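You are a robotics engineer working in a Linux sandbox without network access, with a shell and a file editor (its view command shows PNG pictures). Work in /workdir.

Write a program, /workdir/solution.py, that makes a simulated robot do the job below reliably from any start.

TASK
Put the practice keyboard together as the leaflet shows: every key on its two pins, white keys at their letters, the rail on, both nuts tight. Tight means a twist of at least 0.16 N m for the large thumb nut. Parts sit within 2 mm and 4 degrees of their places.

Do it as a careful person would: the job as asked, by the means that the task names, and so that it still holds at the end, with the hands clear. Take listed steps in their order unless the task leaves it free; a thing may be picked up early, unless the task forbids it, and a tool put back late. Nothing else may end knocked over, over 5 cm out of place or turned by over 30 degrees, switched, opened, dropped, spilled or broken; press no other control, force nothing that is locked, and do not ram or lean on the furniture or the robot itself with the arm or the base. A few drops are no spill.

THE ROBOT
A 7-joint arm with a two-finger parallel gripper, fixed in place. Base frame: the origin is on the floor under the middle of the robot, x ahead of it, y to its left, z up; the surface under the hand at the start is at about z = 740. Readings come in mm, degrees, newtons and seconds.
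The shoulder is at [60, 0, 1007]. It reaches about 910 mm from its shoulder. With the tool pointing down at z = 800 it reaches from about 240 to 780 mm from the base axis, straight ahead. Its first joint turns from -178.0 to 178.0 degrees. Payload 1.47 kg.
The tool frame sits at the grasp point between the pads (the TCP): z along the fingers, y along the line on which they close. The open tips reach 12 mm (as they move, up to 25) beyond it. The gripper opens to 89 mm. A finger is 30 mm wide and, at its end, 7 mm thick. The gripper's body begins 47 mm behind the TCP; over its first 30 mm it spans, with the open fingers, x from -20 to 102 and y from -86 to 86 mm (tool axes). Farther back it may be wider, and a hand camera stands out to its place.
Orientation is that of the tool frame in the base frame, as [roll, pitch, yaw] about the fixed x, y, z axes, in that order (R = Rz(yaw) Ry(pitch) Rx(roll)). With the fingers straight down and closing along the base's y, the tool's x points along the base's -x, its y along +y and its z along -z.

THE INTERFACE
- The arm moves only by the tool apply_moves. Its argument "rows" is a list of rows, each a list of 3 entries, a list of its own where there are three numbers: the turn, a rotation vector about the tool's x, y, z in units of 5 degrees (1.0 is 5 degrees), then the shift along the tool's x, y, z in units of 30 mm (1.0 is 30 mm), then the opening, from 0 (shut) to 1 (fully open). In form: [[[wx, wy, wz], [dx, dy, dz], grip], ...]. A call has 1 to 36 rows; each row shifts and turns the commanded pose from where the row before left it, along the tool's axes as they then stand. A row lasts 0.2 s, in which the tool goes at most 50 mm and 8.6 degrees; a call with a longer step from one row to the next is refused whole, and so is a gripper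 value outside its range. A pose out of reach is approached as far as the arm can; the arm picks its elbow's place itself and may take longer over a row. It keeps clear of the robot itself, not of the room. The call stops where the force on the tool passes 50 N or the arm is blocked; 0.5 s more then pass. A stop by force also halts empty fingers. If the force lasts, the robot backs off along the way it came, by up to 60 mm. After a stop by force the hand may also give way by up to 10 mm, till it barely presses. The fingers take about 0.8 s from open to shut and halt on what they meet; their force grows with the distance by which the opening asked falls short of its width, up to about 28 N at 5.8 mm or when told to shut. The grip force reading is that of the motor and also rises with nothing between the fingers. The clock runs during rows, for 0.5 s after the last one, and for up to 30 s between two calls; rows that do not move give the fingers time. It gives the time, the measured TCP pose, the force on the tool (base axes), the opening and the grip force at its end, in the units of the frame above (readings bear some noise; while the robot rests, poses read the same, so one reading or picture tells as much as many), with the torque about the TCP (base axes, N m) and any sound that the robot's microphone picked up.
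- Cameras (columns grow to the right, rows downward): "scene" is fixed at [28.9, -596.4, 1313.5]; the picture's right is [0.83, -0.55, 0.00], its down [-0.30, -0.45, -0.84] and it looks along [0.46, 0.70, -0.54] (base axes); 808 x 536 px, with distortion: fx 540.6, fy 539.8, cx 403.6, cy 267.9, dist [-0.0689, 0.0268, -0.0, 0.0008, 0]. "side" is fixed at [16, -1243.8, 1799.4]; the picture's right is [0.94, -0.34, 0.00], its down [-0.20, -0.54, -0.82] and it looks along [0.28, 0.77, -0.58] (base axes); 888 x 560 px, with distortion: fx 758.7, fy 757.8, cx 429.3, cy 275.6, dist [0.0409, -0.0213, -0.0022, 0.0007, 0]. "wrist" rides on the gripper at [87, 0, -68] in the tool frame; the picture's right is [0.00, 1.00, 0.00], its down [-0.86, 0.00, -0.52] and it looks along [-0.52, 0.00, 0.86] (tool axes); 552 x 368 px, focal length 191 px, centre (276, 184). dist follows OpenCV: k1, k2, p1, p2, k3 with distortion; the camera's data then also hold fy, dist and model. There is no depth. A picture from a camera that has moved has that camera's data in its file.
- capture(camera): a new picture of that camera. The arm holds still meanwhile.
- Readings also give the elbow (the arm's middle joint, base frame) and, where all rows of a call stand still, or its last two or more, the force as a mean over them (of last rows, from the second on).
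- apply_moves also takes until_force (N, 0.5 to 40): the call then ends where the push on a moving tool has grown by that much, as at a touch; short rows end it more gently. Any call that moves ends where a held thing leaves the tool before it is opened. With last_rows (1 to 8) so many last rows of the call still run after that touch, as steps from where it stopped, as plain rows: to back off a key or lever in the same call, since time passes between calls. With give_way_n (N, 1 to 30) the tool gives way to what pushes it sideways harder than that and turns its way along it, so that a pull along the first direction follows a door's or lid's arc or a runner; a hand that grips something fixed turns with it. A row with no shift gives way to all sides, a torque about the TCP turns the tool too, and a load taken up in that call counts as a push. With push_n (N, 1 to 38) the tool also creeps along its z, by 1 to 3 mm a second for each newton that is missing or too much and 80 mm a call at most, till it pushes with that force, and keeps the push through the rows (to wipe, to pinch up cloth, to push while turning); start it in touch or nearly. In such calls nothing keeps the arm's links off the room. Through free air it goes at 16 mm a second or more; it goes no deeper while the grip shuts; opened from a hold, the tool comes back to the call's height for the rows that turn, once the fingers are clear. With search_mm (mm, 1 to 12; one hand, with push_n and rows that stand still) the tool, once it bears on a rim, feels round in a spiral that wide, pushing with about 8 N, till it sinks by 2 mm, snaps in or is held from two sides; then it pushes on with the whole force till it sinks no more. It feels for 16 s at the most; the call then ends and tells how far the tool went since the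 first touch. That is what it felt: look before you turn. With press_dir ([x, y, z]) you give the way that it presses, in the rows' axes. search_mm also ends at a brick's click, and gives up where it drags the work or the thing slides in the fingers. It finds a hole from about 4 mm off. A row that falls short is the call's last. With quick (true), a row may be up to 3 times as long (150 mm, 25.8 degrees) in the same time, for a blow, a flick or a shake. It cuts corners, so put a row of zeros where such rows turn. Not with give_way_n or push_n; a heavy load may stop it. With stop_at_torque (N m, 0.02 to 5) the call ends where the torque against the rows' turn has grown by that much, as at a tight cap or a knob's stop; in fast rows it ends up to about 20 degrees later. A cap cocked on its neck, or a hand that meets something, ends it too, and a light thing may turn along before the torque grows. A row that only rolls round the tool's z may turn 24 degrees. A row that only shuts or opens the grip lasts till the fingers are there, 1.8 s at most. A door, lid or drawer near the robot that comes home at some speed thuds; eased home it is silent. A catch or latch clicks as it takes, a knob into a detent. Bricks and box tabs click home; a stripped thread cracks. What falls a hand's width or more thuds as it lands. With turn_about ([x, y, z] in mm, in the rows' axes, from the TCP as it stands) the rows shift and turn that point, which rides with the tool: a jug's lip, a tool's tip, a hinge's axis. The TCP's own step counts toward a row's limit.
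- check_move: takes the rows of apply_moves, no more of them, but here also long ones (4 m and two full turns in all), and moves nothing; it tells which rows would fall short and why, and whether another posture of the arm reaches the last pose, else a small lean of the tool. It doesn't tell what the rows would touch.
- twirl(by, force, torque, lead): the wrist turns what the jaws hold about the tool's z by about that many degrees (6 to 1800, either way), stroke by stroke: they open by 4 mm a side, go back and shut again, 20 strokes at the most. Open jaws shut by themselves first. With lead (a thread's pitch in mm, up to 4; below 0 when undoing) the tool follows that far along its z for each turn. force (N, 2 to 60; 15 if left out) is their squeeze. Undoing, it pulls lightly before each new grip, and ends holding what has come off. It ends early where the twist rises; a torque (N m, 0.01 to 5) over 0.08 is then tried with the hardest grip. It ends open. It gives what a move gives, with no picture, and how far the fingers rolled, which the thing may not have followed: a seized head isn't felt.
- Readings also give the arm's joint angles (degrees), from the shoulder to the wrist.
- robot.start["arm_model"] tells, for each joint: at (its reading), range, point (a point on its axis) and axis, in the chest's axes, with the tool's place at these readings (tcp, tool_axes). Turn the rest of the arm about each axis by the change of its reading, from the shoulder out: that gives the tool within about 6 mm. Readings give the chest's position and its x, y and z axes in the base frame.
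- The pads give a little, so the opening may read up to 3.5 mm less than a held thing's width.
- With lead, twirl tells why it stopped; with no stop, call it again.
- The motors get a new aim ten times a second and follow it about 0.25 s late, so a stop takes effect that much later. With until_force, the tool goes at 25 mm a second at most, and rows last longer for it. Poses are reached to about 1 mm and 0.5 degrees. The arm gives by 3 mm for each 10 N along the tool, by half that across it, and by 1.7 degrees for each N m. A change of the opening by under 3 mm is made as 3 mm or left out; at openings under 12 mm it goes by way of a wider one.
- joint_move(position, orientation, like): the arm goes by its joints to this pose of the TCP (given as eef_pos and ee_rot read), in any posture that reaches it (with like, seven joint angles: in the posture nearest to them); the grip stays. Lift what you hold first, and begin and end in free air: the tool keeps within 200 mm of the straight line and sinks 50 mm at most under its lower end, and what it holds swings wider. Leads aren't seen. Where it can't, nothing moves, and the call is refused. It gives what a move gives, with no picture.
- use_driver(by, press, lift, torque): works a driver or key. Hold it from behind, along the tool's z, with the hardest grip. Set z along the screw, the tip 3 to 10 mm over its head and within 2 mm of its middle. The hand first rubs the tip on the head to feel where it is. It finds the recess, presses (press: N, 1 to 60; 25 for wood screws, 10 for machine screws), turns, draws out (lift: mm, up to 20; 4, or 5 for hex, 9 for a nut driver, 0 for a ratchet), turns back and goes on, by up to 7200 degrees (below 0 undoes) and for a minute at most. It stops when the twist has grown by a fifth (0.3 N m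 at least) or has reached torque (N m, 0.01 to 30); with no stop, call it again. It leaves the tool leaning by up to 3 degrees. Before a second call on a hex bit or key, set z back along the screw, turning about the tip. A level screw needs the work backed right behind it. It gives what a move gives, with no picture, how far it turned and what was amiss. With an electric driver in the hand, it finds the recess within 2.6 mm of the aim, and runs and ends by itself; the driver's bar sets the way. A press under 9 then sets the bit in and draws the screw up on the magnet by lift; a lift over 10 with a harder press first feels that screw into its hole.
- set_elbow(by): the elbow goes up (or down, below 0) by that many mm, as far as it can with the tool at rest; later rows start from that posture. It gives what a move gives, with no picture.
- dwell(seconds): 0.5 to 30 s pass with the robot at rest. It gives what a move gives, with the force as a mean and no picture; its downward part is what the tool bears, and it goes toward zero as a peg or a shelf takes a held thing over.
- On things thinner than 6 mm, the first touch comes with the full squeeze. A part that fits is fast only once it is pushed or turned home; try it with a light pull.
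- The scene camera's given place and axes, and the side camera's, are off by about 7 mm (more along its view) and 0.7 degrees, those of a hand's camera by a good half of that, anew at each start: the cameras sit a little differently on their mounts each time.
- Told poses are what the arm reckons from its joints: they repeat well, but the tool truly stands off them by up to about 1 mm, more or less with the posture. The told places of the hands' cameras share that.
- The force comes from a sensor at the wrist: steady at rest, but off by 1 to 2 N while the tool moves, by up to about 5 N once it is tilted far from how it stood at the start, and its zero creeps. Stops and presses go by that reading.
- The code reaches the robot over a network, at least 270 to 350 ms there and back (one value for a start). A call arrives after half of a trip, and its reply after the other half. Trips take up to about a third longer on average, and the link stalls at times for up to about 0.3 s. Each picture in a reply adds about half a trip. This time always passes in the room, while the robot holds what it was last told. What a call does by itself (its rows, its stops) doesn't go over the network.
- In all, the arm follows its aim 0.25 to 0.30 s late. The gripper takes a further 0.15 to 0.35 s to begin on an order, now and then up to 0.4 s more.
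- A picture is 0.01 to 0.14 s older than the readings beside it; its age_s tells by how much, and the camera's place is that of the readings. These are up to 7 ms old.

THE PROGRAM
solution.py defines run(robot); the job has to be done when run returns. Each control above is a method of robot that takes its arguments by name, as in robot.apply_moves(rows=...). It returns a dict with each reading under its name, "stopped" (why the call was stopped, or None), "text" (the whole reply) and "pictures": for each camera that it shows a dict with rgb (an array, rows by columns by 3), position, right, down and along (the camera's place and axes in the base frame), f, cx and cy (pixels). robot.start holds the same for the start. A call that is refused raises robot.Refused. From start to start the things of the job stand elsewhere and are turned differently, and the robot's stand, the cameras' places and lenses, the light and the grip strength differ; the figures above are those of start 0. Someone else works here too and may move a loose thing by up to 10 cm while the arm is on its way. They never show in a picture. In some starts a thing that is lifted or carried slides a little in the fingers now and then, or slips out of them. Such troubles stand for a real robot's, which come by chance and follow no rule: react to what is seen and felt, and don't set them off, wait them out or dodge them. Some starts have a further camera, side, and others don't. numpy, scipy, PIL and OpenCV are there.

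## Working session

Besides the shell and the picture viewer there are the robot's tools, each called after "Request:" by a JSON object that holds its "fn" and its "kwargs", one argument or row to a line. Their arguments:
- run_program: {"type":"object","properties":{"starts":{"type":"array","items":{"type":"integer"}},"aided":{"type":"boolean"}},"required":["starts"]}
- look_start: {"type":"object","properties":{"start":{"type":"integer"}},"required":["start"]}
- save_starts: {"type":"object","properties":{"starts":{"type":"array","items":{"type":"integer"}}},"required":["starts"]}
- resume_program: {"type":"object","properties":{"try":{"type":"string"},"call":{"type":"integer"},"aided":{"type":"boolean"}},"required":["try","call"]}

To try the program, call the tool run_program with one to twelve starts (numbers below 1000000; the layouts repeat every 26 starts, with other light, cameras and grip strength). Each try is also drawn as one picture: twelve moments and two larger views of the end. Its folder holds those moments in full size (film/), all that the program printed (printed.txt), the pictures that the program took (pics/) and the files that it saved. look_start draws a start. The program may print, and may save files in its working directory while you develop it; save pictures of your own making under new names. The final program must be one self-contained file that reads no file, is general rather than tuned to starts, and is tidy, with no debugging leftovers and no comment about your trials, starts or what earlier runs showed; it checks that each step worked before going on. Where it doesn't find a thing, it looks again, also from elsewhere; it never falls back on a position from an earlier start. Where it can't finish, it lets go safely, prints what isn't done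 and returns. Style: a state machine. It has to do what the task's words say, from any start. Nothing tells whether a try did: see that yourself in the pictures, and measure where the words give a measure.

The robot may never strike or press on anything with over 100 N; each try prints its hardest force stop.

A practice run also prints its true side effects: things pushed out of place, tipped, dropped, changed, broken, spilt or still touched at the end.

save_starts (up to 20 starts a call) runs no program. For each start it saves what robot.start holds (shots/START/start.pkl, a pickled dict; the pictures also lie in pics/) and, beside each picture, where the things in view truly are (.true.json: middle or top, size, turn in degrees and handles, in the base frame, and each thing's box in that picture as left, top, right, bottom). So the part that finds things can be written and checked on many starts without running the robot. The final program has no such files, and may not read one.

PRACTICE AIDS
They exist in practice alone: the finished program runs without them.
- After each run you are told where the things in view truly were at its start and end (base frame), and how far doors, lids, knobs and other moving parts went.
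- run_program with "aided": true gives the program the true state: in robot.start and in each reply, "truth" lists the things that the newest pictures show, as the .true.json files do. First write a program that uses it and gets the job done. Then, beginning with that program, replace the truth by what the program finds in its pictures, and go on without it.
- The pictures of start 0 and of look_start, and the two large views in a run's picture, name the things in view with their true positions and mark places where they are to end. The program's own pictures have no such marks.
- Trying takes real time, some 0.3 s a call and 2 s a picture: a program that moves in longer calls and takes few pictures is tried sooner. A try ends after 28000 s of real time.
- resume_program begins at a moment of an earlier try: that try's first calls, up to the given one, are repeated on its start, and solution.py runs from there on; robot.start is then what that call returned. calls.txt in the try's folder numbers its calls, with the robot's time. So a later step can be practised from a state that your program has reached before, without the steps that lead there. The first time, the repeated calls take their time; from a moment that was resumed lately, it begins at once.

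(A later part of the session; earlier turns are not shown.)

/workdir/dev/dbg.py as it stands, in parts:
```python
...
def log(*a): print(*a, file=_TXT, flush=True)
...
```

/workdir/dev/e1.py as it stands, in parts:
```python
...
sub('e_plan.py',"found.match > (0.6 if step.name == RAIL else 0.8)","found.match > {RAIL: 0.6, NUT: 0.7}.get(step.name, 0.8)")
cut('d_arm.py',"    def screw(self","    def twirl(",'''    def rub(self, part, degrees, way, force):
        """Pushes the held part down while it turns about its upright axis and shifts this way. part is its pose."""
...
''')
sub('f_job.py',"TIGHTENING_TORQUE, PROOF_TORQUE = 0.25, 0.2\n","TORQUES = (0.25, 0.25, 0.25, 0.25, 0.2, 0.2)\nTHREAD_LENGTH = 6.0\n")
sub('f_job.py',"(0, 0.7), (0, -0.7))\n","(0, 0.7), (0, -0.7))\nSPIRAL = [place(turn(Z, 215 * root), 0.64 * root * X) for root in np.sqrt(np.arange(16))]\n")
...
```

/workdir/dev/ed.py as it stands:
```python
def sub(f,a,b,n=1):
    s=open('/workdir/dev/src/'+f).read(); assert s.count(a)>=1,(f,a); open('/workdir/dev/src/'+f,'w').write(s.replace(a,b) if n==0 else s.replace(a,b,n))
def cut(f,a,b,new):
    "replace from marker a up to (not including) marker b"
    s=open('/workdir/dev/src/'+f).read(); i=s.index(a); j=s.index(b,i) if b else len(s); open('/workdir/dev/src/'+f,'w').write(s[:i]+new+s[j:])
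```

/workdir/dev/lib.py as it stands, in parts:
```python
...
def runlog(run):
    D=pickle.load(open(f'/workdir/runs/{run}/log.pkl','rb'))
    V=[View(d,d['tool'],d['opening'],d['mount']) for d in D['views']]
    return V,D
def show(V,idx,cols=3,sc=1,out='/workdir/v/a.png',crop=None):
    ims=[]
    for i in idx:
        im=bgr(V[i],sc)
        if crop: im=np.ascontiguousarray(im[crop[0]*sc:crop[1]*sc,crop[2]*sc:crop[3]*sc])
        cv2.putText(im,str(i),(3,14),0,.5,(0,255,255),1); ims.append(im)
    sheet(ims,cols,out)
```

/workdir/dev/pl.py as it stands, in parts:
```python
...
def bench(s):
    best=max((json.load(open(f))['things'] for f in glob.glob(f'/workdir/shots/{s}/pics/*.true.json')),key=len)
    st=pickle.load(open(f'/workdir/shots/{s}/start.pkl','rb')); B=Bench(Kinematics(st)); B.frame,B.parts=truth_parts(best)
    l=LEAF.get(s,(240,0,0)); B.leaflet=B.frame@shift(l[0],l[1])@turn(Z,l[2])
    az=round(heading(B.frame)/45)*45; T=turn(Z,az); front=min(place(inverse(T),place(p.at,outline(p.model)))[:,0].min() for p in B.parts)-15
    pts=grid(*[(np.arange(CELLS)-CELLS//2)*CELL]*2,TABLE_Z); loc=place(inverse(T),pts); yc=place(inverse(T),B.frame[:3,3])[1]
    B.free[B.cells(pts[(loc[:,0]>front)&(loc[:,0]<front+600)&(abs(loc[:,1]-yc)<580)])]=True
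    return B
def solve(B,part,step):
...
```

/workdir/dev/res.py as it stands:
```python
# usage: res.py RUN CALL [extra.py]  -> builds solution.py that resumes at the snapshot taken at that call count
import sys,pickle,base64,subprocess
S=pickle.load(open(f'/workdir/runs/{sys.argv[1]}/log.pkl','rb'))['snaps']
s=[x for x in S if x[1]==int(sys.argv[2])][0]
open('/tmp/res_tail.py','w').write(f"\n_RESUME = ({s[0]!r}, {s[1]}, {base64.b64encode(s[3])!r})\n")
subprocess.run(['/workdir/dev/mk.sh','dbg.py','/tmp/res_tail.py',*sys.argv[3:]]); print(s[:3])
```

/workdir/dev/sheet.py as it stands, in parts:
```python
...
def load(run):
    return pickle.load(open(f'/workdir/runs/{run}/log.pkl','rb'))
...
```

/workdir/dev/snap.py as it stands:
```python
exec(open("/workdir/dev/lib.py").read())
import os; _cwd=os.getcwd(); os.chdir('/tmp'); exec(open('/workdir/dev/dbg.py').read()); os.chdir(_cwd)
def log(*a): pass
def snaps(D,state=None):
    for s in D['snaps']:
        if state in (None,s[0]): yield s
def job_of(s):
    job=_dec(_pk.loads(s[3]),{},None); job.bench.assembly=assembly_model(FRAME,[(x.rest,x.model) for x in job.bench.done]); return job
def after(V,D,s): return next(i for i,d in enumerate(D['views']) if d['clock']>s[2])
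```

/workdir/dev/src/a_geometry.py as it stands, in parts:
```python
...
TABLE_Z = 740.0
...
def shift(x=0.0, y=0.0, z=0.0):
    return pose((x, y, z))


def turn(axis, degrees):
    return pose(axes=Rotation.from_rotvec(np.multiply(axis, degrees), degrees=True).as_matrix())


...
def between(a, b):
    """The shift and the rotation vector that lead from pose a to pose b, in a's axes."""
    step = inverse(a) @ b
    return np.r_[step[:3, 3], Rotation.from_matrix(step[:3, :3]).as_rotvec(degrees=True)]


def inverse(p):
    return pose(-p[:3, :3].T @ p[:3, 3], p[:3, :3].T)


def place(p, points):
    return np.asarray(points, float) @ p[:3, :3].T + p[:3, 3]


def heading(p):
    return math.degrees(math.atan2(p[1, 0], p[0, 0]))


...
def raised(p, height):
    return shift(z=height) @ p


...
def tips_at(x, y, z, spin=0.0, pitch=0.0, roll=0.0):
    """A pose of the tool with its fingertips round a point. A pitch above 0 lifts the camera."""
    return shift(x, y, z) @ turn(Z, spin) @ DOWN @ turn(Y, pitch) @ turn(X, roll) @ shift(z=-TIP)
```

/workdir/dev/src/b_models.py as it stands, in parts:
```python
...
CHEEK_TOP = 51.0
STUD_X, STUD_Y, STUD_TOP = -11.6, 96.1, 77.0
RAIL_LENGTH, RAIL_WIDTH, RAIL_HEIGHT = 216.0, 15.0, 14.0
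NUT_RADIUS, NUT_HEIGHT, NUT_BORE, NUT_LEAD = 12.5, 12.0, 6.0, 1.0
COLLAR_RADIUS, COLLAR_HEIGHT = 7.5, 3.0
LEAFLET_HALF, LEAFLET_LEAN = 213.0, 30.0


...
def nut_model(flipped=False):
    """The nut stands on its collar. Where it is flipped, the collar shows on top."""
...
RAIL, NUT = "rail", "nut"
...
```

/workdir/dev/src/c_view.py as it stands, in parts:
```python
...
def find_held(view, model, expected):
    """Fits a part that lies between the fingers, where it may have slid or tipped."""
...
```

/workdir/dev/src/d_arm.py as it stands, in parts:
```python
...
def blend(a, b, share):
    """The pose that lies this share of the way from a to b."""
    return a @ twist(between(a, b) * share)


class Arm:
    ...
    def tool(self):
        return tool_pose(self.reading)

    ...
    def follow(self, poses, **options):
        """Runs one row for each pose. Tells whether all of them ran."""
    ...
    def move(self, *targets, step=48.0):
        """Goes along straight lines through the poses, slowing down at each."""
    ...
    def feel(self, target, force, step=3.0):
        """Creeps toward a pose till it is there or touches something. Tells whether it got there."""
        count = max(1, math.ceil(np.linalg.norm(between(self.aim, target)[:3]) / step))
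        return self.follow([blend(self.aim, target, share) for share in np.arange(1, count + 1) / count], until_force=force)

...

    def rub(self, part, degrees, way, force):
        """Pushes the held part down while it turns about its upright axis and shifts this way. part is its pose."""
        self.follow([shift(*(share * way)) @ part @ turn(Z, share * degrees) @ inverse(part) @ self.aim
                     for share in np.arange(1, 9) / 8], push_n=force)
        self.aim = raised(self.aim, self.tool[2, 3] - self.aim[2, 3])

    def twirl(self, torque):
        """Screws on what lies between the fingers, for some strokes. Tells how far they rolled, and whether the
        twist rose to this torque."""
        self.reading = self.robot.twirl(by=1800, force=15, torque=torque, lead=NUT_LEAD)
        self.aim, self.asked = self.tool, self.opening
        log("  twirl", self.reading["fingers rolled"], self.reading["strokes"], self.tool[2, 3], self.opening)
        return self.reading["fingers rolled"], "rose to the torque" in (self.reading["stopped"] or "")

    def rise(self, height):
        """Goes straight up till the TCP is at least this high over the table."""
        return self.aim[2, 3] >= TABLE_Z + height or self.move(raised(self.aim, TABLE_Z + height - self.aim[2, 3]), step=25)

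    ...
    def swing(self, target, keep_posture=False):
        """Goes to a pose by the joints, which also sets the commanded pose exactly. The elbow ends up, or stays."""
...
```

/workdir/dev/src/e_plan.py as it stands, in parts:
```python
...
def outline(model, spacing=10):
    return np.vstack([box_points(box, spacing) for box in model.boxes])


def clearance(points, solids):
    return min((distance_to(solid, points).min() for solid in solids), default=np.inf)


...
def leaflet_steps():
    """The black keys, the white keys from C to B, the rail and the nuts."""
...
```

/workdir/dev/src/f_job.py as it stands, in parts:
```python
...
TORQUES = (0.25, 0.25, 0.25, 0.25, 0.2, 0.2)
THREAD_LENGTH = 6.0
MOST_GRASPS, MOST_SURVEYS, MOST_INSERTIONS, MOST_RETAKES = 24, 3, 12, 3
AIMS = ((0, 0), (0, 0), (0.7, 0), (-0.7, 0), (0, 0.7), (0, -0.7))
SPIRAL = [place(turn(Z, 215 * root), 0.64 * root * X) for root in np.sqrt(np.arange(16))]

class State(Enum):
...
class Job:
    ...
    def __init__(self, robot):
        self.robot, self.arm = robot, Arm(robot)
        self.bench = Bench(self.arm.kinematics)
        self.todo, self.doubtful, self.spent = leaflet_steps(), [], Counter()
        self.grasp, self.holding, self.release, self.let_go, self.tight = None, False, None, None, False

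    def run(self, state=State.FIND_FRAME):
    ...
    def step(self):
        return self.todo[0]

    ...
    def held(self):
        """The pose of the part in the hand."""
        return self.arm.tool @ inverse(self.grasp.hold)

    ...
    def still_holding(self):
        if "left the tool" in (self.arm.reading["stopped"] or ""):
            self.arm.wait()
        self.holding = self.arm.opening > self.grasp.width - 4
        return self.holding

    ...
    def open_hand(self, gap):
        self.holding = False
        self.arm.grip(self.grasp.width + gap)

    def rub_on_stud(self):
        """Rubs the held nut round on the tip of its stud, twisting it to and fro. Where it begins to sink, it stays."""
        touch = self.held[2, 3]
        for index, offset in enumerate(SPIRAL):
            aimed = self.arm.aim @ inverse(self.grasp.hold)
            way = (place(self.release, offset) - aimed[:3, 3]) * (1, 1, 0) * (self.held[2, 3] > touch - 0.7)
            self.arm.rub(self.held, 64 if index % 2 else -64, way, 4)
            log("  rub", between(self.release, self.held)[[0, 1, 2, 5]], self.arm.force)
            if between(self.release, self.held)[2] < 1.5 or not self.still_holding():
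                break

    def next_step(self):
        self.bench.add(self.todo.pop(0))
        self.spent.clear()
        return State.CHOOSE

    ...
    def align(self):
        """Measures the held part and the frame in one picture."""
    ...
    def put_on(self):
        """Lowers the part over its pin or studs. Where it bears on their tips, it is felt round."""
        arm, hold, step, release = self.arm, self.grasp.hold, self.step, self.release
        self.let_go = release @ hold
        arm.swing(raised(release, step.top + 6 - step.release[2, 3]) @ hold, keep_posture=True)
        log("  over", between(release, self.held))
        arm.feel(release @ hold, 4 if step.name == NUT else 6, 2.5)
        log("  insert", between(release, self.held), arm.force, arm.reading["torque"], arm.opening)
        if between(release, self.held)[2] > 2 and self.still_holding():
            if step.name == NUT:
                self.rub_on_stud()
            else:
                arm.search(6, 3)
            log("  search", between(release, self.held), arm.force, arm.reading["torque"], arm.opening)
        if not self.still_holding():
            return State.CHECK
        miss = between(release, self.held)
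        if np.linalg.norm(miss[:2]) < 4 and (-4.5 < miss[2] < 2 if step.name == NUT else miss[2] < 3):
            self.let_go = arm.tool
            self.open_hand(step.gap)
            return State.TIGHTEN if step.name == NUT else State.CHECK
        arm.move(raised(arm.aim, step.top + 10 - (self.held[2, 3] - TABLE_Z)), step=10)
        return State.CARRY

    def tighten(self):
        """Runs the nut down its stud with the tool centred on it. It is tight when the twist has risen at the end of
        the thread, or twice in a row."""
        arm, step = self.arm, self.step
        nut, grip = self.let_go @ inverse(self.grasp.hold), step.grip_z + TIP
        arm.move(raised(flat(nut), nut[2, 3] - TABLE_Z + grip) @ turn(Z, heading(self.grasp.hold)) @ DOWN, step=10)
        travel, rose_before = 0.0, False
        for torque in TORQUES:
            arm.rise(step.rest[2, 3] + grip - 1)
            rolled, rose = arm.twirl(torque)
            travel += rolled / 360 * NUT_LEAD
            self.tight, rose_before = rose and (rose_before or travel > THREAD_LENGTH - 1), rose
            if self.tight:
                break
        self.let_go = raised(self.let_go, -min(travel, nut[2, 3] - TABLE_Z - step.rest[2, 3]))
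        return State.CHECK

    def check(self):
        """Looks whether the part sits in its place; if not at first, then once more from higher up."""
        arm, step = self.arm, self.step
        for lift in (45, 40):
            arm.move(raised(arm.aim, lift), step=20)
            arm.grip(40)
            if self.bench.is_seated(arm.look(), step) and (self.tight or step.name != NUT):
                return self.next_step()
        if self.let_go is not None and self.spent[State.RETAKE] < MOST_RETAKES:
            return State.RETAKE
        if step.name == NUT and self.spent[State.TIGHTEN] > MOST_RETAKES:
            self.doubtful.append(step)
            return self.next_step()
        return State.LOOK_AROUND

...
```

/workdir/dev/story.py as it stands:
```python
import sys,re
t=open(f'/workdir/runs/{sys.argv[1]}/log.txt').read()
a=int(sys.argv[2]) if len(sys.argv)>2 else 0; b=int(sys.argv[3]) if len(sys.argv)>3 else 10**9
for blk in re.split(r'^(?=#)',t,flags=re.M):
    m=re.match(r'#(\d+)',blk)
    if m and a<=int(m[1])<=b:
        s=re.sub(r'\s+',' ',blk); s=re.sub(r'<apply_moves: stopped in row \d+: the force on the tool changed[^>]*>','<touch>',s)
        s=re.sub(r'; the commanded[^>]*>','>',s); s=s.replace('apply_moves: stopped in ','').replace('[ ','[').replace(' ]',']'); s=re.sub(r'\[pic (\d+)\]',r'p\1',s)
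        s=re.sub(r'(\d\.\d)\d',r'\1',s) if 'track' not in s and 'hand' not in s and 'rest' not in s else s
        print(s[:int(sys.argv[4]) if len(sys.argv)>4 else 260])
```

```bash
cd /workdir/dev; cat > t2.py <<'E'
exec(open('snap.py').read())
M={}
for R in (12.5,12.4,12.3):
    NUT_RADIUS=R; M[R]=nut_model()
res={R:[] for R in M}
for d in sorted(glob.glob('/workdir/runs/032*')):
    r=d.split('/')[-1]; V,D=runlog(r); last=None
    for s in D['snaps']:
        if s[0]=='PICK': last=s
        if s[0]!='ALIGN' or last is None: continue
        job=job_of(s); last=None
        if job.step.name!=NUT: continue
        v=V[after(V,D,s)]; e=v.tool@inverse(job.grasp.hold)
        for R,m in M.items():
            f=find_held(v,m,e); res[R].append(np.r_[between(e,f.at)[[0,1,2,4]],f.match])
for R in M: print(R,np.mean(res[R],0),np.std(res[R],0),len(res[R]))
E
python t2.py
```

```text
12.5 [ 3.4   0.24 -2.23  0.93  0.33] [9.79 0.63 3.3  5.29 0.25] 20
12.4 [ 3.4   0.28 -2.19  1.32  0.34] [9.52 0.6  3.28 5.15 0.25] 20
12.3 [ 3.71  0.12 -2.09  0.66  0.33] [9.78 0.67 3.32 5.87 0.25] 20
```

```bash
cd /workdir/dev; sed -i "s/d\['clock'\]>s\[2\]/d['clock']>=s[2]/" snap.py; python t2.py
```

```text
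12.5 [-0.34  0.05 -0.15  0.14  1.  ] [0.36 0.13 0.2  0.35 0.02] 20
12.4 [-0.09  0.05  0.14  0.39  1.  ] [0.38 0.13 0.21 0.35 0.02] 20
12.3 [0.08 0.04 0.38 0.8  1.  ] [0.58 0.14 0.34 0.79 0.01] 20
```

```bash
cd /workdir/dev; cat > e2.py <<'E'
from ed import *
sub('b_models.py',"NUT_LEAD = 12.5,","NUT_LEAD = 12.4,")
cut('d_arm.py',"    def rub(self","    def twirl(",'''    def rub(self, target, force):
        """Goes to a pose at the same height, pushing down all the way."""
        self.follow([blend(self.aim, target, share) for share in np.arange(1, 9) / 8], push_n=force)
        self.aim = raised(self.aim, self.tool[2, 3] - self.aim[2, 3])

''')
cut('f_job.py',"    def rub_on_stud","    def next_step",'''    def rub_on_stud(self):
        """Rubs the held nut round on the tip of its stud, twisting it to and fro. Where it begins to sink, it stays."""
        arm, touch, spot = self.arm, self.held[2, 3], self.release
        for index, offset in enumerate(SPIRAL):
            if self.held[2, 3] > touch - 0.7:
                spot = self.release @ shift(*offset)
            target = spot @ turn(Z, 0 if index % 2 else -64) @ self.grasp.hold
            arm.rub(raised(target, arm.aim[2, 3] - target[2, 3]), 4)
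            log("  rub", offset[:2], between(self.release, self.held)[[0, 1, 2, 5]], arm.force)
            if between(self.release, self.held)[2] < 1.5 or not self.still_holding():
                break

''')
sub('f_job.py',"turn(Z, 215 * root), 0.64 * root * X)","turn(Z, 190 * root), 0.75 * root * X)")
E
python e2.py; grep -n "SPIRAL =" src/f_job.py
cat > x6.py <<'E'
def experiment(job):
    job.align(); arm=job.arm; rel=job.release; hold=job.grasp.hold
    for dx,dy in ((0,0),(1,0),(0,1.8),(-1,-1.8),(-3,0),(0.8,1.2)):
        job.release=rel@shift(dx,dy); log('OFFSET',dx,dy)
        arm.swing(raised(job.release,12)@hold,keep_posture=True); arm.feel(job.release@hold,4,2.5)
        log('  insert',between(job.release,job.held)[:3])
        if between(job.release,job.held)[2]>2: job.rub_on_stud()
        arm.move(raised(arm.aim,16-between(rel,job.held)[2]),step=5); arm.move(raised(rel,16)@hold)
    job.align()
E
python res.py 032_start21 308 x6.py
```

```text
9:SPIRAL = [place(turn(Z, 190 * root), 0.75 * root * X) for root in np.sqrt(np.arange(16))]
1617 /workdir/solution.py
('ALIGN', 308, 734.3)
```

Request:
{"fn": "resume_program", "kwargs": {
  "try": "032_start21",
  "call": 308,
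  "aided": true
}}

```text
start 21: the program ran to its end; ended at 917 s after 82 calls; force stops 0; side effects: octave nut1 is still touched; picture: runs/035_start21/film.png
truly, at the start (base frame, mm): key frame middle [470.0, 128.0, 779.0], turned -93.0 degrees; white c key middle [475.0, -130.0, 753.0], turned -90.0 degrees; black key middle [411.0, 326.0, 755.0], turned -91.0 degrees; white d key middle [440.0, 550.0, 753.0], turned -103.0 degrees; black key middle [455.0, -338.0, 755.0], turned -72.0 degrees; white e key middle [399.0, 424.0, 753.0], turned -90.0 degrees; white f key middle [405.0, -235.0, 753.0], turned -94.0 degrees; black key middle [429.0, -24.0, 755.0], turned -90.0 degrees; white g key middle [427.0, 280.0, 753.0], turned -86.0 degrees; black key middle [515.0, -174.0, 755.0], turned -92.0 degrees; white a key middle [409.0, -90.0, 753.0], turned -91.0 degrees; black key middle [412.0, 464.0, 755.0], turned -88.0 degrees; white b key middle [419.0, 375.0, 753.0], turned -86.0 degrees; key stop rail middle [614.0, 433.0, 747.0], turned -93.0 degrees; large thumb nut middle [672.0, -81.0, 746.0], turned -116.0 degrees; large thumb nut middle [660.0, -142.0, 746.0], turned -169.0 degrees
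truly, at the end (base frame, mm): key frame middle [472.0, 126.0, 786.0], turned -91.0 degrees; white c key middle [475.0, 197.0, 784.0], turned -91.0 degrees; black key middle [500.0, 159.0, 788.0], turned -91.0 degrees; white d key middle [475.0, 173.0, 785.0], turned -91.0 degrees; black key middle [499.0, 64.0, 794.0], turned -91.0 degrees; white e key middle [475.0, 150.0, 787.0], turned -91.0 degrees; white f key middle [474.0, 127.0, 788.0], turned -91.0 degrees; black key middle [501.0, 187.0, 786.0], turned -91.0 degrees; white g key middle [474.0, 103.0, 790.0], turned -91.0 degrees; black key middle [500.0, 118.0, 791.0], turned -91.0 degrees; white a key middle [474.0, 80.0, 791.0], turned -91.0 degrees; black key middle [499.0, 91.0, 793.0], turned -91.0 degrees; white b key middle [473.0, 56.0, 793.0], turned -91.0 degrees; key stop rail middle [460.0, 128.0, 805.0], turned -91.0 degrees; large thumb nut middle [462.0, 224.0, 812.0], turned -136.0 degrees; large thumb nut middle [459.0, 33.0, 830.0], turned 155.0 degrees
```

```bash
cd /workdir/runs; cat $(ls -d 0*_start21 | tail -1)/log.txt | grep -v "<apply" | sed 's/  */ /g' | cut -c1-120
```

```text
#308 734s ALIGN nut
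 [pic 0]
 hand [-0.34 0.14 -0.08 0.02 0.22 0. ] 1.0 1.0 29
 frame [ 0.44 0.1 0.88 -0.11 0.15 0.07] 0.88 0.82 1154
OFFSET 0 0
 insert [-0.54 0.1 4.86]
 rub [0. 0.] [ 0.17 0.46 -0.23 -64.37] [-2.6 -0.2 4.9]
OFFSET 1 0
 insert [0.8 0.26 7.07]
 rub [0. 0.] [ 0.71 -0.28 7.07 -64.07] [-0.2 -1.1 3.1]
 rub [-0.74 -0.13] [-0.42 0.65 7.17 -0.17] [-0.4 1.4 3.8]
 rub [-0.02 -1.06] [ 0.58 -1.33 7.26 -64.37] [-0.3 -0.9 3.8]
 rub [ 1.11 -0.67] [ 1.41 -0.01 7.17 -0.07] [-1.3 0.9 3.2]
 rub [1.41 0.51] [ 2.02 0.17 6.97 -63.87] [-0.1 -1. 2.8]
 rub [0.71 1.52] [-0.05 2.17 7.18 0.03] [-1.8 0.7 3.9]
 rub [-0.49 1.77] [ -0.64 2.02 6.97 -64.17] [0.1 0. 3.2]
 rub [-1.58 1.2 ] [-2.14 1.98 6.97 0.03] [-1.5 0.6 3.4]
 rub [-2.12 0.1 ] [ -1.09 0.33 7.06 -64.27] [ 0.9 -0.9 4.3]
 rub [-1.95 -1.12] [-2.28 -0.38 7.07 -0.17] [-1.7 1.2 3.6]
 rub [-1.16 -2.07] [ -0.9 -1.92 7.06 -63.97] [ 0.1 -1.8 4.5]
 rub [ 0.01 -2.49] [-0.47 -1.5 7.27 -0.17] [-1. 0.9 3.4]
 rub [ 1.23 -2.29] [ 0.35 -2.12 7.16 -64.07] [-1. -0.6 3.7]
 rub [ 2.22 -1.55] [ 1.62 -0.2 6.98 0.03] [-2.3 0.9 4.1]
 rub [ 2.77 -0.44] [ 2.98 -0.81 7.07 -63.97] [ 0.3 -1.6 3. ]
 rub [2.79 0.79] [ 2.68 1.6 7.08 -0.07] [-0.2 0.5 3. ]
OFFSET 0 1.8
 insert [ 0.54 -0.45 6.97]
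 rub [0. 0.] [ 1.76 -0.17 6.97 -64.27] [ 1. -0.2 4.5]
 rub [-0.74 -0.13] [-0.82 0.73 6.87 0.03] [-2. 0.3 4.4]
 rub [-0.02 -1.06] [ 0.79 -0.66 6.97 -64.27] [0.2 1.3 3.7]
 rub [ 1.11 -0.67] [ 0.58 -0.29 6.87 -0.27] [-1.7 1.3 3.8]
 rub [1.41 0.51] [ 1.66 0.55 6.87 -64.27] [ 0.8 -1. 2.5]
 rub [0.71 1.52] [-0.11 1.67 6.98 -0.17] [-1. 0.5 3.2]
 rub [-0.49 1.77] [ 0.69 2.03 6.87 -64.17] [ 1.6 -0.2 3.7]
 rub [-1.58 1.2 ] [-2.42 1.66 6.77 0.13] [-1.8 -0.8 3.6]
 rub [-2.12 0.1 ] [ -1.58 0.79 7.17 -64.27] [1. 1.1 2.2]
 rub [-1.95 -1.12] [-2.72 -1.1 7.07 -0.27] [-1.2 -1.2 3.4]
 rub [-1.16 -2.07] [ -0.75 -0.9 6.97 -63.97] [1. 1.2 4.2]
 rub [ 0.01 -2.49] [-1.19 -1.83 6.97 -0.27] [-1.5 1.2 3.8]
 rub [ 1.23 -2.29] [ 1.51 -2.2 6.76 -64.27] [ 1. -1.2 2.5]
 rub [ 2.22 -1.55] [ 1.36 -0.81 6.77 -0.07] [-1.4 1.1 4. ]
 rub [ 2.77 -0.44] [ 3.13 -0.53 6.87 -64.07] [ 0.6 -0.9 2.7]
 rub [2.79 0.79] [ 2.39 1.79 6.98 -0.07] [-0.7 1.3 3.1]
OFFSET -1 -1.8
 insert [ 0.36 -0.36 6.66]
 rub [0. 0.] [ -0.28 -0.29 1.36 -64.27] [-4.1 -2.3 5.4]
OFFSET -3 0
 insert [ 0.25 -0.02 9.16]
 rub [0. 0.] [ 0.04 -0.77 7.46 -63.97] [ 0.8 -1.8 0.2]
 rub [-0.74 -0.13] [-0.69 -2.19 1.86 -0.07] [-1.2 -5.5 0.8]
 rub [-0.02 -1.06] [ -0.64 0.18 1.56 -64.07] [-5. -5.6 4.4]
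 rub [ 1.11 -0.67] [-2.24 -2.25 1.56 -0.27] [-6.9 -8.8 4. ]
 rub [1.41 0.51] [ -0.76 0.04 1.56 -63.87] [-3.1 -4.5 3.5]
 rub [0.71 1.52] [-2.4 -2.01 1.46 -0.27] [-6.9 -8.8 4. ]
OFFSET 0.8 1.2
 insert [-0.35 -4.1 3.36]
 rub [0. 0.] [ 0.93 -1.79 3.16 -64.27] [-4.4 -5.1 3.1]
 rub [-0.74 -0.13] [-0.82 -3.83 3.16 -0.37] [-5.9 -9.5 3.3]
 rub [-0.02 -1.06] [ 1.03 -1.46 2.97 -63.67] [ -3.8 -10.3 2.9]
 rub [ 1.11 -0.67] [-0.28 -3.64 2.97 -0.17] [ -9.6 -13.5 4.6]
 rub [1.41 0.51] [ 3.77 2.78 2.88 -63.77] [ -4.2 -10.4 3. ]
 rub [0.71 1.52] [ 1.82 0.76 2.78 -0.17] [ -4.1 -12.4 4.7]
 rub [-0.49 1.77] [ 3.69 3.3 2.78 -63.77] [ 0.8 -8.8 4. ]
 rub [-1.58 1.2 ] [ 1.88 0.75 2.87 -0.47] [ 7.2 -9.9 1. ]
 rub [-2.12 0.1 ] [ 1.86 3.84 2.38 -63.37] [13.1 -3.9 2.9]
 rub [-1.95 -1.12] [-1.44 1.16 2.17 -0.07] [13.9 -1. 2.4]
 rub [-1.16 -2.07] [ -3.57 2.77 2.08 -63.87] [10.5 1.7 4. ]
 rub [ 0.01 -2.49] [-6.26 -0.85 2.18 -0.37] [ 6.9 -3.9 2.7]
 rub [ 1.23 -2.29] [ -3.85 3.16 1.77 -63.47] [4.4 1.2 2.2]
 rub [ 2.22 -1.55] [-6.03 -0.64 2.08 -0.47] [-3.8 0.4 5. ]
 rub [ 2.77 -0.44] [ -3.63 2.83 1.67 -63.47] [-4.5 7.1 3.5]
 rub [2.79 0.79] [-6.07 -0.7 1.77 0.03] [-8.7 -1. 4.4]
#389 916s ALIGN nut
 [pic 1]
 hand [ 3.53 -0.02 -2.33 -0.19 -0.01 0. ] 1.0 1.0 30
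 frame [ 0.57 -0.37 0.73 -0.08 -0. -0.34] 0.11 0.1 151
 frame [ 2.12 -2.16 6.8 -2.61 0.2 1.89] 0.67 0.57 872
```

```bash
cd /workdir/dev; cat > e3.py <<'E'
from ed import *
cut('f_job.py',"    def rub_on_stud","    def next_step",'''    def rub_on_stud(self):
        """Rubs the held nut round on the tip of its stud, twisting it to and fro. Where it begins to sink, it stays."""
        arm, touch, spot, sinking = self.arm, self.held[2, 3], self.release, False
        for index, offset in enumerate(SPIRAL):
            spot, before = spot if sinking else self.release @ shift(*offset), self.held[2, 3]
            target = spot @ turn(Z, 0 if index % 2 else -64) @ self.grasp.hold
            arm.rub(raised(target, arm.aim[2, 3] - target[2, 3]), 4)
            log("  rub", offset[:2], between(self.release, self.held)[[0, 1, 2, 5]], arm.force)
            height = self.held[2, 3]
            sinking = height < before - 0.4
            if height < self.release[2, 3] + 1.5 or (height < touch - 2 and not sinking) or not self.still_holding():
                break

''')
cut('f_job.py',"        miss = between(release, self.held)\n        if np.linalg.norm","    def tighten",'''        miss, lowest = between(release, self.held), arm.tool
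        slid_on = np.linalg.norm(miss[:2]) < 4 and (-4.5 < miss[2] < 2 if step.name == NUT else miss[2] < 3)
        if not slid_on and arm.feel(raised(arm.aim, step.top + 10 - (self.held[2, 3] - TABLE_Z)), 10):
            return State.CARRY
        self.let_go = lowest
        self.open_hand(step.gap)
        return State.TIGHTEN if step.name == NUT else State.CHECK

''')
sub('f_job.py','''Where it bears on their tips, it is felt round."""''','''Where it bears on their tips, it is felt round. If it doesn't
        go down, it is lifted for a new try, unless it has caught and holds against a light pull."""''')
E
python e3.py
cat > x6.py <<'E'
def experiment(job):
    arm=job.arm
    for dx,dy in ((1.2,0),(0,1.8),(-1,-1.8),(-2.8,0),(1,1.2),(0.5,-1.5)):
        job.align(); hold=job.grasp.hold; rel=job.release
        job.release=rel@shift(dx,dy); log('OFFSET',dx,dy)
        arm.swing(raised(job.release,12)@hold,keep_posture=True); arm.feel(job.release@hold,4,2.5)
        log('  insert',between(job.release,job.held)[:3])
        if between(job.release,job.held)[2]>2: job.rub_on_stud()
        t=rel@shift(-0.5)@turn(Z,0)@hold; arm.move(raised(t,arm.aim[2,3]-t[2,3]+0.5))
        t=rel@shift(-0.5)@turn(Z,40)@hold; arm.move(raised(t,arm.aim[2,3]-t[2,3]+0.5))
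        log('  pull',arm.feel(raised(arm.aim,16-between(rel,job.held)[2]),6)); arm.move(raised(rel,16)@hold)
E
python res.py 032_start21 308 x6.py
```

```text
1621 /workdir/solution.py
('ALIGN', 308, 734.3)
```

Request:
{"fn": "resume_program", "kwargs": {
  "try": "032_start21",
  "call": 308,
  "aided": true
}}

```text
start 21: the program ran to its end; ended at 912 s after 84 calls; force stops 0; side effects: octave nut1 is still touched; picture: runs/036_start21/film.png
truly, at the start (base frame, mm): key frame middle [470.0, 128.0, 779.0], turned -93.0 degrees; white c key middle [475.0, -130.0, 753.0], turned -90.0 degrees; black key middle [411.0, 326.0, 755.0], turned -91.0 degrees; white d key middle [440.0, 550.0, 753.0], turned -103.0 degrees; black key middle [455.0, -338.0, 755.0], turned -72.0 degrees; white e key middle [399.0, 424.0, 753.0], turned -90.0 degrees; white f key middle [405.0, -235.0, 753.0], turned -94.0 degrees; black key middle [429.0, -24.0, 755.0], turned -90.0 degrees; white g key middle [427.0, 280.0, 753.0], turned -86.0 degrees; black key middle [515.0, -174.0, 755.0], turned -92.0 degrees; white a key middle [409.0, -90.0, 753.0], turned -91.0 degrees; black key middle [412.0, 464.0, 755.0], turned -88.0 degrees; white b key middle [419.0, 375.0, 753.0], turned -86.0 degrees; key stop rail middle [614.0, 433.0, 747.0], turned -93.0 degrees; large thumb nut middle [672.0, -81.0, 746.0], turned -116.0 degrees; large thumb nut middle [660.0, -142.0, 746.0], turned -169.0 degrees
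truly, at the end (base frame, mm): key frame middle [470.0, 129.0, 779.0], turned -93.0 degrees; white c key middle [476.0, 199.0, 781.0], turned -93.0 degrees; black key middle [500.0, 160.0, 783.0], turned -93.0 degrees; white d key middle [475.0, 175.0, 781.0], turned -93.0 degrees; black key middle [495.0, 65.0, 783.0], turned -92.0 degrees; white e key middle [474.0, 152.0, 781.0], turned -93.0 degrees; white f key middle [473.0, 128.0, 781.0], turned -93.0 degrees; black key middle [501.0, 188.0, 783.0], turned -93.0 degrees; white g key middle [472.0, 105.0, 781.0], turned -93.0 degrees; black key middle [498.0, 119.0, 783.0], turned -93.0 degrees; white a key middle [471.0, 81.0, 781.0], turned -93.0 degrees; black key middle [497.0, 92.0, 783.0], turned -93.0 degrees; white b key middle [470.0, 58.0, 781.0], turned -93.0 degrees; key stop rail middle [459.0, 129.0, 798.0], turned -93.0 degrees; large thumb nut middle [464.0, 225.0, 811.0], turned -138.0 degrees; large thumb nut middle [452.0, 35.0, 830.0], turned -69.0 degrees
```

```bash
cd /workdir/runs; cat $(ls -d 0*_start21 | tail -1)/log.txt | grep -vE "<apply|pic|frame|#" | sed 's/  */ /g; s/rub \[[^]]*\]/r/; s/\] \[[^]]*\]$/]/' | tr '\n' ' ' | sed 's/ hand/\nhand/g'
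```

```text
hand [-0.29 0.15 -0.05 0.03 0.15 0. ] 1.0 1.0 29 OFFSET 1.2 0  insert [0.02 0.18 5.85]  r [ 0.92 -0.17 5.94 -63.96]  r [ 0.39 0.7 5.95 -0.06]  r [ 0.07 -0.77 5.85 -63.96]  r [1.57 0.3 5.85 0.24]  r [ 1.16 0.22 6.05 -64.06]  r [ 0.68 2.26 6.05 -0.06]  r [ 0.06 1.13 5.95 -64.26]  r [-1.81 -0.14 -0.45 -0.16]  pull True 
hand [-1.27 0.02 0.35 0.01 0.51 0. ] 1.0 1.0 32 OFFSET 0 1.8  insert [ 0. -0.1 5.51]  r [ -0.39 0.02 3.7 -64.18]  r [ 0.09 -1.63 -1.89 -0.28]  pull False 
hand [-3.47 -0.19 0.19 0.08 -2.76 0. ] 1.0 1.0 30 OFFSET -1 -1.8  insert [-0.36 0.19 4.12]  r [ -0.33 0.67 4.23 -63.84]  r [ 0.06 -0.21 4.2 -0.04]  r [ -0.38 -0.84 4.03 -64.03]  r [ 1.23 -0.62 4.21 0.16]  r [ 0.78 0.38 4.34 -63.73]  r [0.57 1.75 4.33 0.16]  r [ -0.79 2.43 4.15 -63.62]  r [-1.16 1.26 4.09 0.16]  r [ -2.65 1.05 4.01 -63.93]  r [-1.45 -0.98 4.2 -0.04]  r [ -1.71 -1.84 4.13 -63.73]  r [ 0.81 -2.21 4.01 0.26]  r [ 0.81 -1.62 4.31 -63.63]  r [ 2.17 -1.44 4.34 -0.14]  r [ 2.61 -0.31 4.39 -63.83]  r [2.53 1.52 4.24 0.36]  pull True 
hand [ 0.46 -0.01 0.24 0.03 -0.78 0. ] 1.0 1.0 30 OFFSET -2.8 0  insert [-0.55 -0.03 0. ]  pull True 
hand [-0.99 0.09 0.93 -0.01 0.07 0. ] 1.0 1.0 30 OFFSET 1 1.2  insert [-0.33 0.02 5.18]  r [ 0.36 -0.05 5.05 -64.04]  r [-1.23 -0.05 5.28 -0.24]  r [ -0.31 -0.89 5.15 -63.94]  r [ 0.47 -1.09 5.06 -0.14]  r [ 0.75 0.23 5.05 -63.93]  r [ 0.12 1. 5.01 -0.03]  r [ -1.18 1.18 3.45 -64.14]  r [-1.26 -1.16 -3.25 -0.54]  pull False 
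hand [-3.65 -0.06 2.29 -0.07 1.2 -0. ] 1.0 1.0 31 OFFSET 0.5 -1.5  insert [0.36 0.33 4.97]  r [ 0.42 0.16 4.83 -64.24]  r [-0.56 0.6 4.93 -0.24]  r [ 0.27 -0.39 4.99 -64.25]  r [ 0.83 0.07 4.85 -0.05]  r [ 1.02 0.9 4.77 -63.95]  r [-0.04 1.37 4.85 0.25]  r [ -0.74 1.87 4.85 -64.05]  r [-3.18 0.74 -1.42 -0.55]  pull False 
```

```bash
cd /workdir/dev; cat > e4.py <<'E'
from ed import *
cut('f_job.py',"    def tighten(self):","    def check(self)",'''    def tighten(self):
        """Runs the nut down with the tool centred on its stud. It is tight when the twist has risen at the end of
        the thread, or twice in a row."""
        arm, step, rose_before = self.arm, self.step, False
        seated = shift(*(self.bench.frame @ step.rest)[:3, 3]) @ tips_at(0, 0, step.grip_z, heading(arm.aim))
        arm.move(raised(seated, max(0.0, self.thread_left)), step=10)
        for torque in TORQUES:
            arm.rise(seated[2, 3] - TABLE_Z - 1)
            rolled, rose = arm.twirl(torque)
            self.thread_left -= rolled / 360 * NUT_LEAD
            self.tight, rose_before = rose and (rose_before or self.thread_left < 1), rose
            if self.tight:
                break
        self.let_go = raised(seated, max(0.0, self.thread_left))
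        return State.CHECK

''')
sub('f_job.py',"        self.grasp, self.holding, self.release, self.let_go, self.tight = None, False, None, None, False\n",
 "        self.grasp, self.holding, self.release, self.let_go = None, False, None, None\n        self.thread_left, self.tight = THREAD_LENGTH, False\n")
sub('f_job.py',"        self.let_go, self.tight = None, False\n","        self.let_go, self.thread_left, self.tight = None, THREAD_LENGTH, False\n")
sub('f_job.py',"\nTHREAD_LENGTH = 6.0\n","\n")
sub('b_models.py',"COLLAR_RADIUS, COLLAR_HEIGHT = 7.5, 3.0\n","COLLAR_RADIUS, COLLAR_HEIGHT = 7.5, 3.0\nTHREAD_LENGTH = STUD_TOP - NUT_BORE - CHEEK_TOP - RAIL_HEIGHT\n")
E
python e4.py; ./mk.sh dbg.py; python story.py 032_start17 125 150 330
```

```text
1608 /workdir/solution.py
#126 246s CHECK C p34 frame [-0.08 0.12 0.51 0.07 -0.15 -0.] 0.94 0.87 580 rest [0.22 0.09 0.07 0.29 0.74 0.06] [0.23 -0. 1.35] 0.95 0.84 146 
#129 250s CHOOSE D grasp 21 0 [-12.4 5.2 -35.3 11.7 29.8 -3.1] [161.7 485.1 -20.6] 
#129 250s APPROACH D p35 confirm 0:95/100/114 [1.3 0.7 0.0] 120 
#133 258s PICK D down True [-0.36 -0.24 -0.06 0.17 0.11 0.03] 19.1 p36 track [0. 0. 0.] 0.0 0.0 0 
#137 263s LOOK_AROUND D p37 F[-42, -360, -6]3.3 rail[189, 311, 100]3.3 nut[184, -105, -4]3.3 nut[212, -251, -4]3.3 A[-20, -228, -4]3.3 B[-6, 247, 1]3.3 G[-1, 159, -7]3.3 E[-19, 313, -1]3.3 D[230, 560, -19]3.0 
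#141 270s CHOOSE D 
#141 270s SURVEY D p38 p39 p40 p41 p42 leaflet [262. -1. -7.] F[-42, -360, -6]3.3 rail[189, 311, 100]3.3 nut[184, -105, -4]3.3 nut[212, -251, -4]3.3 A[-20, -228, -4]3.3 B[-6, 247, 1]3.3 G[-1, 159, -7]3.3 E[-19, 313, -1]3.3 D[230, 560, -19]3.0 
```

```bash
cd /workdir/dev; cat > t3.py <<'E'
exec(open('snap.py').read())
V,D=runlog('032_start17')
s=[x for x in D['snaps'] if x[0]=='CHOOSE'][-1]; job=job_of(s); b=job.bench; k=b.kinematics
print(s[:3],job.step.name,k.shoulder,np.degrees(k.limits).round().tolist())
print('frame',b.frame[:3,3],heading(b.frame),'leaflet',b.leaflet[:3,3],heading(b.leaflet))
for p in b.parts: print(p.name,p.lie,p.at[:3,3],round(heading(p.at)),round(np.linalg.norm(p.at[:2,3]-k.shoulder[:2])))
i=after(V,D,s); print(i,len(V)); show(V,[i-5,i-4,i-3,i-2],2)
E
python t3.py
```

```text
('CHOOSE', 186, 383.9) D [  59.8    -0.01 1007.1 ] [[-175.0, 175.0], [-116.0, 118.0], [-175.0, 175.0], [-3.0, 181.0], [-175.0, 175.0], [-95.0, 178.0], [-175.0, 175.0]]
frame [457.3   76.47 740.  ] 3.5033348928999404 leaflet [718.74  91.05 740.  ] -3.0187663787459718
F 0 [ 437.62 -285.39  740.  ] -3 473
rail 0 [627.14 398.   740.  ] 104 693
nut 0 [647.03 -17.11 740.  ] 0 587
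nut 0 [ 684.23 -161.46  740.  ] 0 645
A 0 [ 450.87 -152.06  740.  ] 0 420
B 0 [435.87 322.6  740.  ] 4 495
G 0 [446.37 234.92 740.  ] -4 452
D 0 [651.42 648.8  740.  ] -16 878
E 0 [418.63 387.27 740.  ] 3 528
52 53
```

View /workdir/v/a.png

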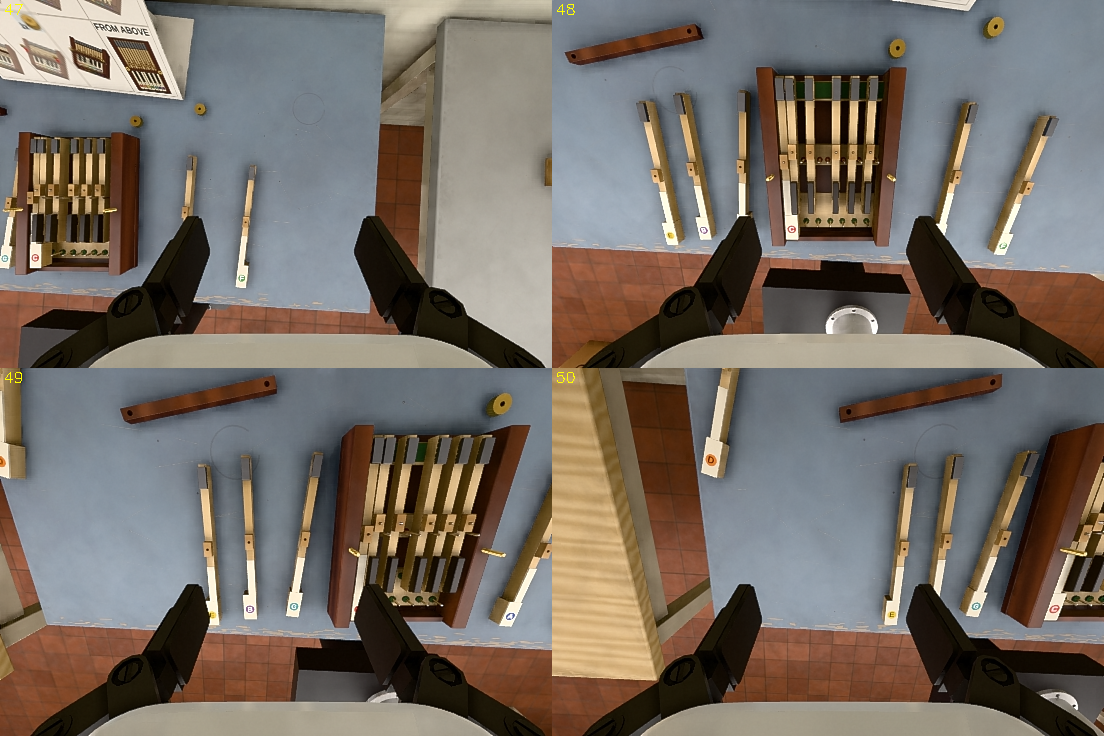

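```bash
cd /workdir/dev; cat pl.py; grep -h -A3 "PICK" /workdir/runs/0[123]*/log.txt | grep -c "track \[0. 0. 0.\]"; ls /workdir/shots | head -30 | tr '\n' ' '; python - <<'E'
import json,glob
d=json.load(open(sorted(glob.glob('/workdir/shots/17/pics/*scene.true.json'))[0])); print(type(d)); print(str(d)[:600])
E
```

```text
from lib import *
import json,time,re
from multiprocessing import Pool
from w5 import LEAF
for f in glob.glob('/workdir/runs/01[5-9]*/log.txt')+glob.glob('/workdir/runs/0[2-9]*/log.txt'):
    m=re.search(r'leaflet \[([^\]]*)\]',open(f).read())
    if m: LEAF[int(f.split('start')[1].split('/')[0])%26]=[float(x) for x in m[1].split()]
def truth_parts(things):
    P=[];fr=None
    for t in things:
        n=t['name']; c=t['centre']
        if n=='key frame': fr=on_table(c[0],c[1],t['yaw']+90)
        elif 'rail' in n: P.append(Part(RAIL,on_table(c[0],c[1],t['yaw']),0,3))
        elif 'nut' in n: P.append(Part(NUT,on_table(c[0],c[1],0),0,3))
        elif n=='black key': P.append(Part(SHARP,on_table(c[0],c[1],t['yaw']+90),0,3))
        else: L=n.split()[1].upper(); P.append(Part(L,on_table(c[0],c[1],t['yaw']+90)@shift(9,-HEAD_OFFSET[L]*.5),0,3))
    return fr,P
def bench(s):
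    best=max((json.load(open(f))['things'] for f in glob.glob(f'/workdir/shots/{s}/pics/*.true.json')),key=len)
    st=pickle.load(open(f'/workdir/shots/{s}/start.pkl','rb')); B=Bench(Kinematics(st)); B.frame,B.parts=truth_parts(best)
    l=LEAF.get(s,(240,0,0)); B.leaflet=B.frame@shift(l[0],l[1])@turn(Z,l[2])
    az=round(heading(B.frame)/45)*45; T=turn(Z,az); front=min(place(inverse(T),place(p.at,outline(p.model)))[:,0].min() for p in B.parts)-15
    pts=grid(*[(np.arange(CELLS)-CELLS//2)*CELL]*2,TABLE_Z); loc=place(inverse(T),pts); yc=place(inverse(T),B.frame[:3,3])[1]
    B.free[B.cells(pts[(loc[:,0]>front)&(loc[:,0]<front+600)&(abs(loc[:,1]-yc)<580)])]=True
    return B
def solve(B,part,step):
    out=[]
    for _ in range(5):
        g=B.plan_grasp([part],step)
        if g is None: return out+['NONE']
        if g.direct: return out
        sp=B.free_spot(g,step)
        if sp is None: return out+[f'r{g.rank}NOSPOT']
        if g.turning is None: out.append(f'r{g.rank}'); part.at=sp
        else:
            out.append('T')
            if part.name==NUT and part.lie==1: d=sp[:3,2]; part.lie=2; part.at=on_table(*sp[:2,3],math.degrees(math.atan2(d[1],d[0]))-90)
            else: part.lie=0; part.at=flat(sp)
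    return out+['LOOP']
def one(s):
    B=bench(s); o=[];t0=time.time(); rng=np.random.default_rng(s); cnt=Counter()
    for step in leaflet_steps():
        g=B.plan_grasp([p for p in B.parts if p.name==step.name],step)
        if g is None: o.append(f'{step.name}:NONE'); continue
        part=g.part; at=part.at
        if not g.direct: o.append(f'{step.name}:{solve(B,part,step)}')
        if len(sys.argv)>1:
            for lie in range(1,len(POSTURES[part.name])):
                part.lie=lie; side=(3-2*lie) if part.name not in (RAIL,NUT) else 0
                part.at=at@shift(0,side*rng.uniform(0,15))@turn(Z,rng.uniform(0,360) if part.name==NUT else 0)@part.posture.base
                if clearance(place(part.at,outline(part.model)),B.solids(but=part))<1: continue
                r=solve(B,part,step); cnt[''.join(x[0] for x in r)]+=1
                if r[-1][-4:] in('NONE','SPOT','LOOP'): o.append(f'{step.name}~{lie}:{r}')
        B.parts.remove(part); B.add(step)
    return f'{s} {"" if s in LEAF else "(no leaflet)"} {time.time()-t0:.0f}s '+' '.join(o)+f' {dict(cnt)}'
if __name__=='__main__':
    with Pool(2) as p:
        for r in p.imap(one,range(26)): print(r.replace("'",''),flush=True)
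2
0 1 10 11 12 13 14 15 16 17 18 19 2 20 21 22 23 24 25 3 4 5 6 7 8 9 <class 'dict'>
{'time_s': 0.0, 'things': [{'name': 'key frame', 'centre': [457.0, 76.0, 779.0], 'size': [216.0, 296.0, 78.0], 'yaw': -87.0, 'tilt': 0, 'foot_top_z': [740.0, 817.0], 'box': [364, 239, 565, 337]}, {'name': 'white c key', 'centre': [430.0, -202.0, 753.0], 'size': [22.0, 271.0, 27.0], 'yaw': -93.0, 'tilt': 0, 'foot_top_z': [740.0, 767.0], 'box': [469, 232, 595, 263]}, {'name': 'black key', 'centre': [450.0, 277.0, 755.0], 'size': [12.0, 220.0, 31.0], 'yaw': -90.0, 'tilt': 0, 'foot_top_z': [740.0, 771.0], 'box': [354, 312, 492, 359]}, {'name': 'white d key', 'centre': [583.0, 573.0, 753.0], 'size'
```

```bash
cd /workdir/dev; cat > pl2.py <<'E'
from pl import *
def one(s):
    B=bench(s); o=[]; steps={x.name:x for x in leaflet_steps()}; allp=list(B.parts); n=0;bad=0
    for part in allp:
        at=part.at; d=(at[:3,3]-B.kinematics.shoulder)*(1,1,0); r=np.linalg.norm(d); n+=8
        if r<620: continue
        for a in (0,45,-45):
            part.at=shift(*place(turn(Z,a),d/r*100))@at; B.parts=[part]
            if clearance(place(part.at,outline(part.model)),B.keyboard+B.furniture)<3: continue
            res=solve(B,part,steps[part.name])
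            if res and res[-1][-4:] in('NONE','SPOT','LOOP'): o.append(f'{part.name}@{r:.0f}/{a}:{res[-1]}'); bad+=1
        part.at=at
    return s,o,n,bad
if __name__=='__main__':
    with Pool(2) as p: R=p.map(one,range(26),1)
    for s,o,n,b in R:
        if o: print(s,*o)
    print(sum(r[3] for r in R),'of',sum(r[2] for r in R))
E
time python pl2.py
```

```text
2 rail@795/0:NONE rail@795/45:NONE nut@721/-45:NONE nut@716/45:NONE
3 rail@798/0:NONE
5 nut@798/0:NONE nut@798/-45:NONE
7 D@764/0:NONE D@764/45:NONE D@764/-45:NONE nut@698/45:NONE
9 nut@775/0:NONE
10 nut@743/0:NONE
17 D@780/0:NONE D@780/45:NONE
19 nut@791/0:NONE
22 nut@715/45:NONE
25 nut@628/45:NONE
18 of 3120
real	0m48.233s
user	1m34.738s
sys	0m0.330s
```

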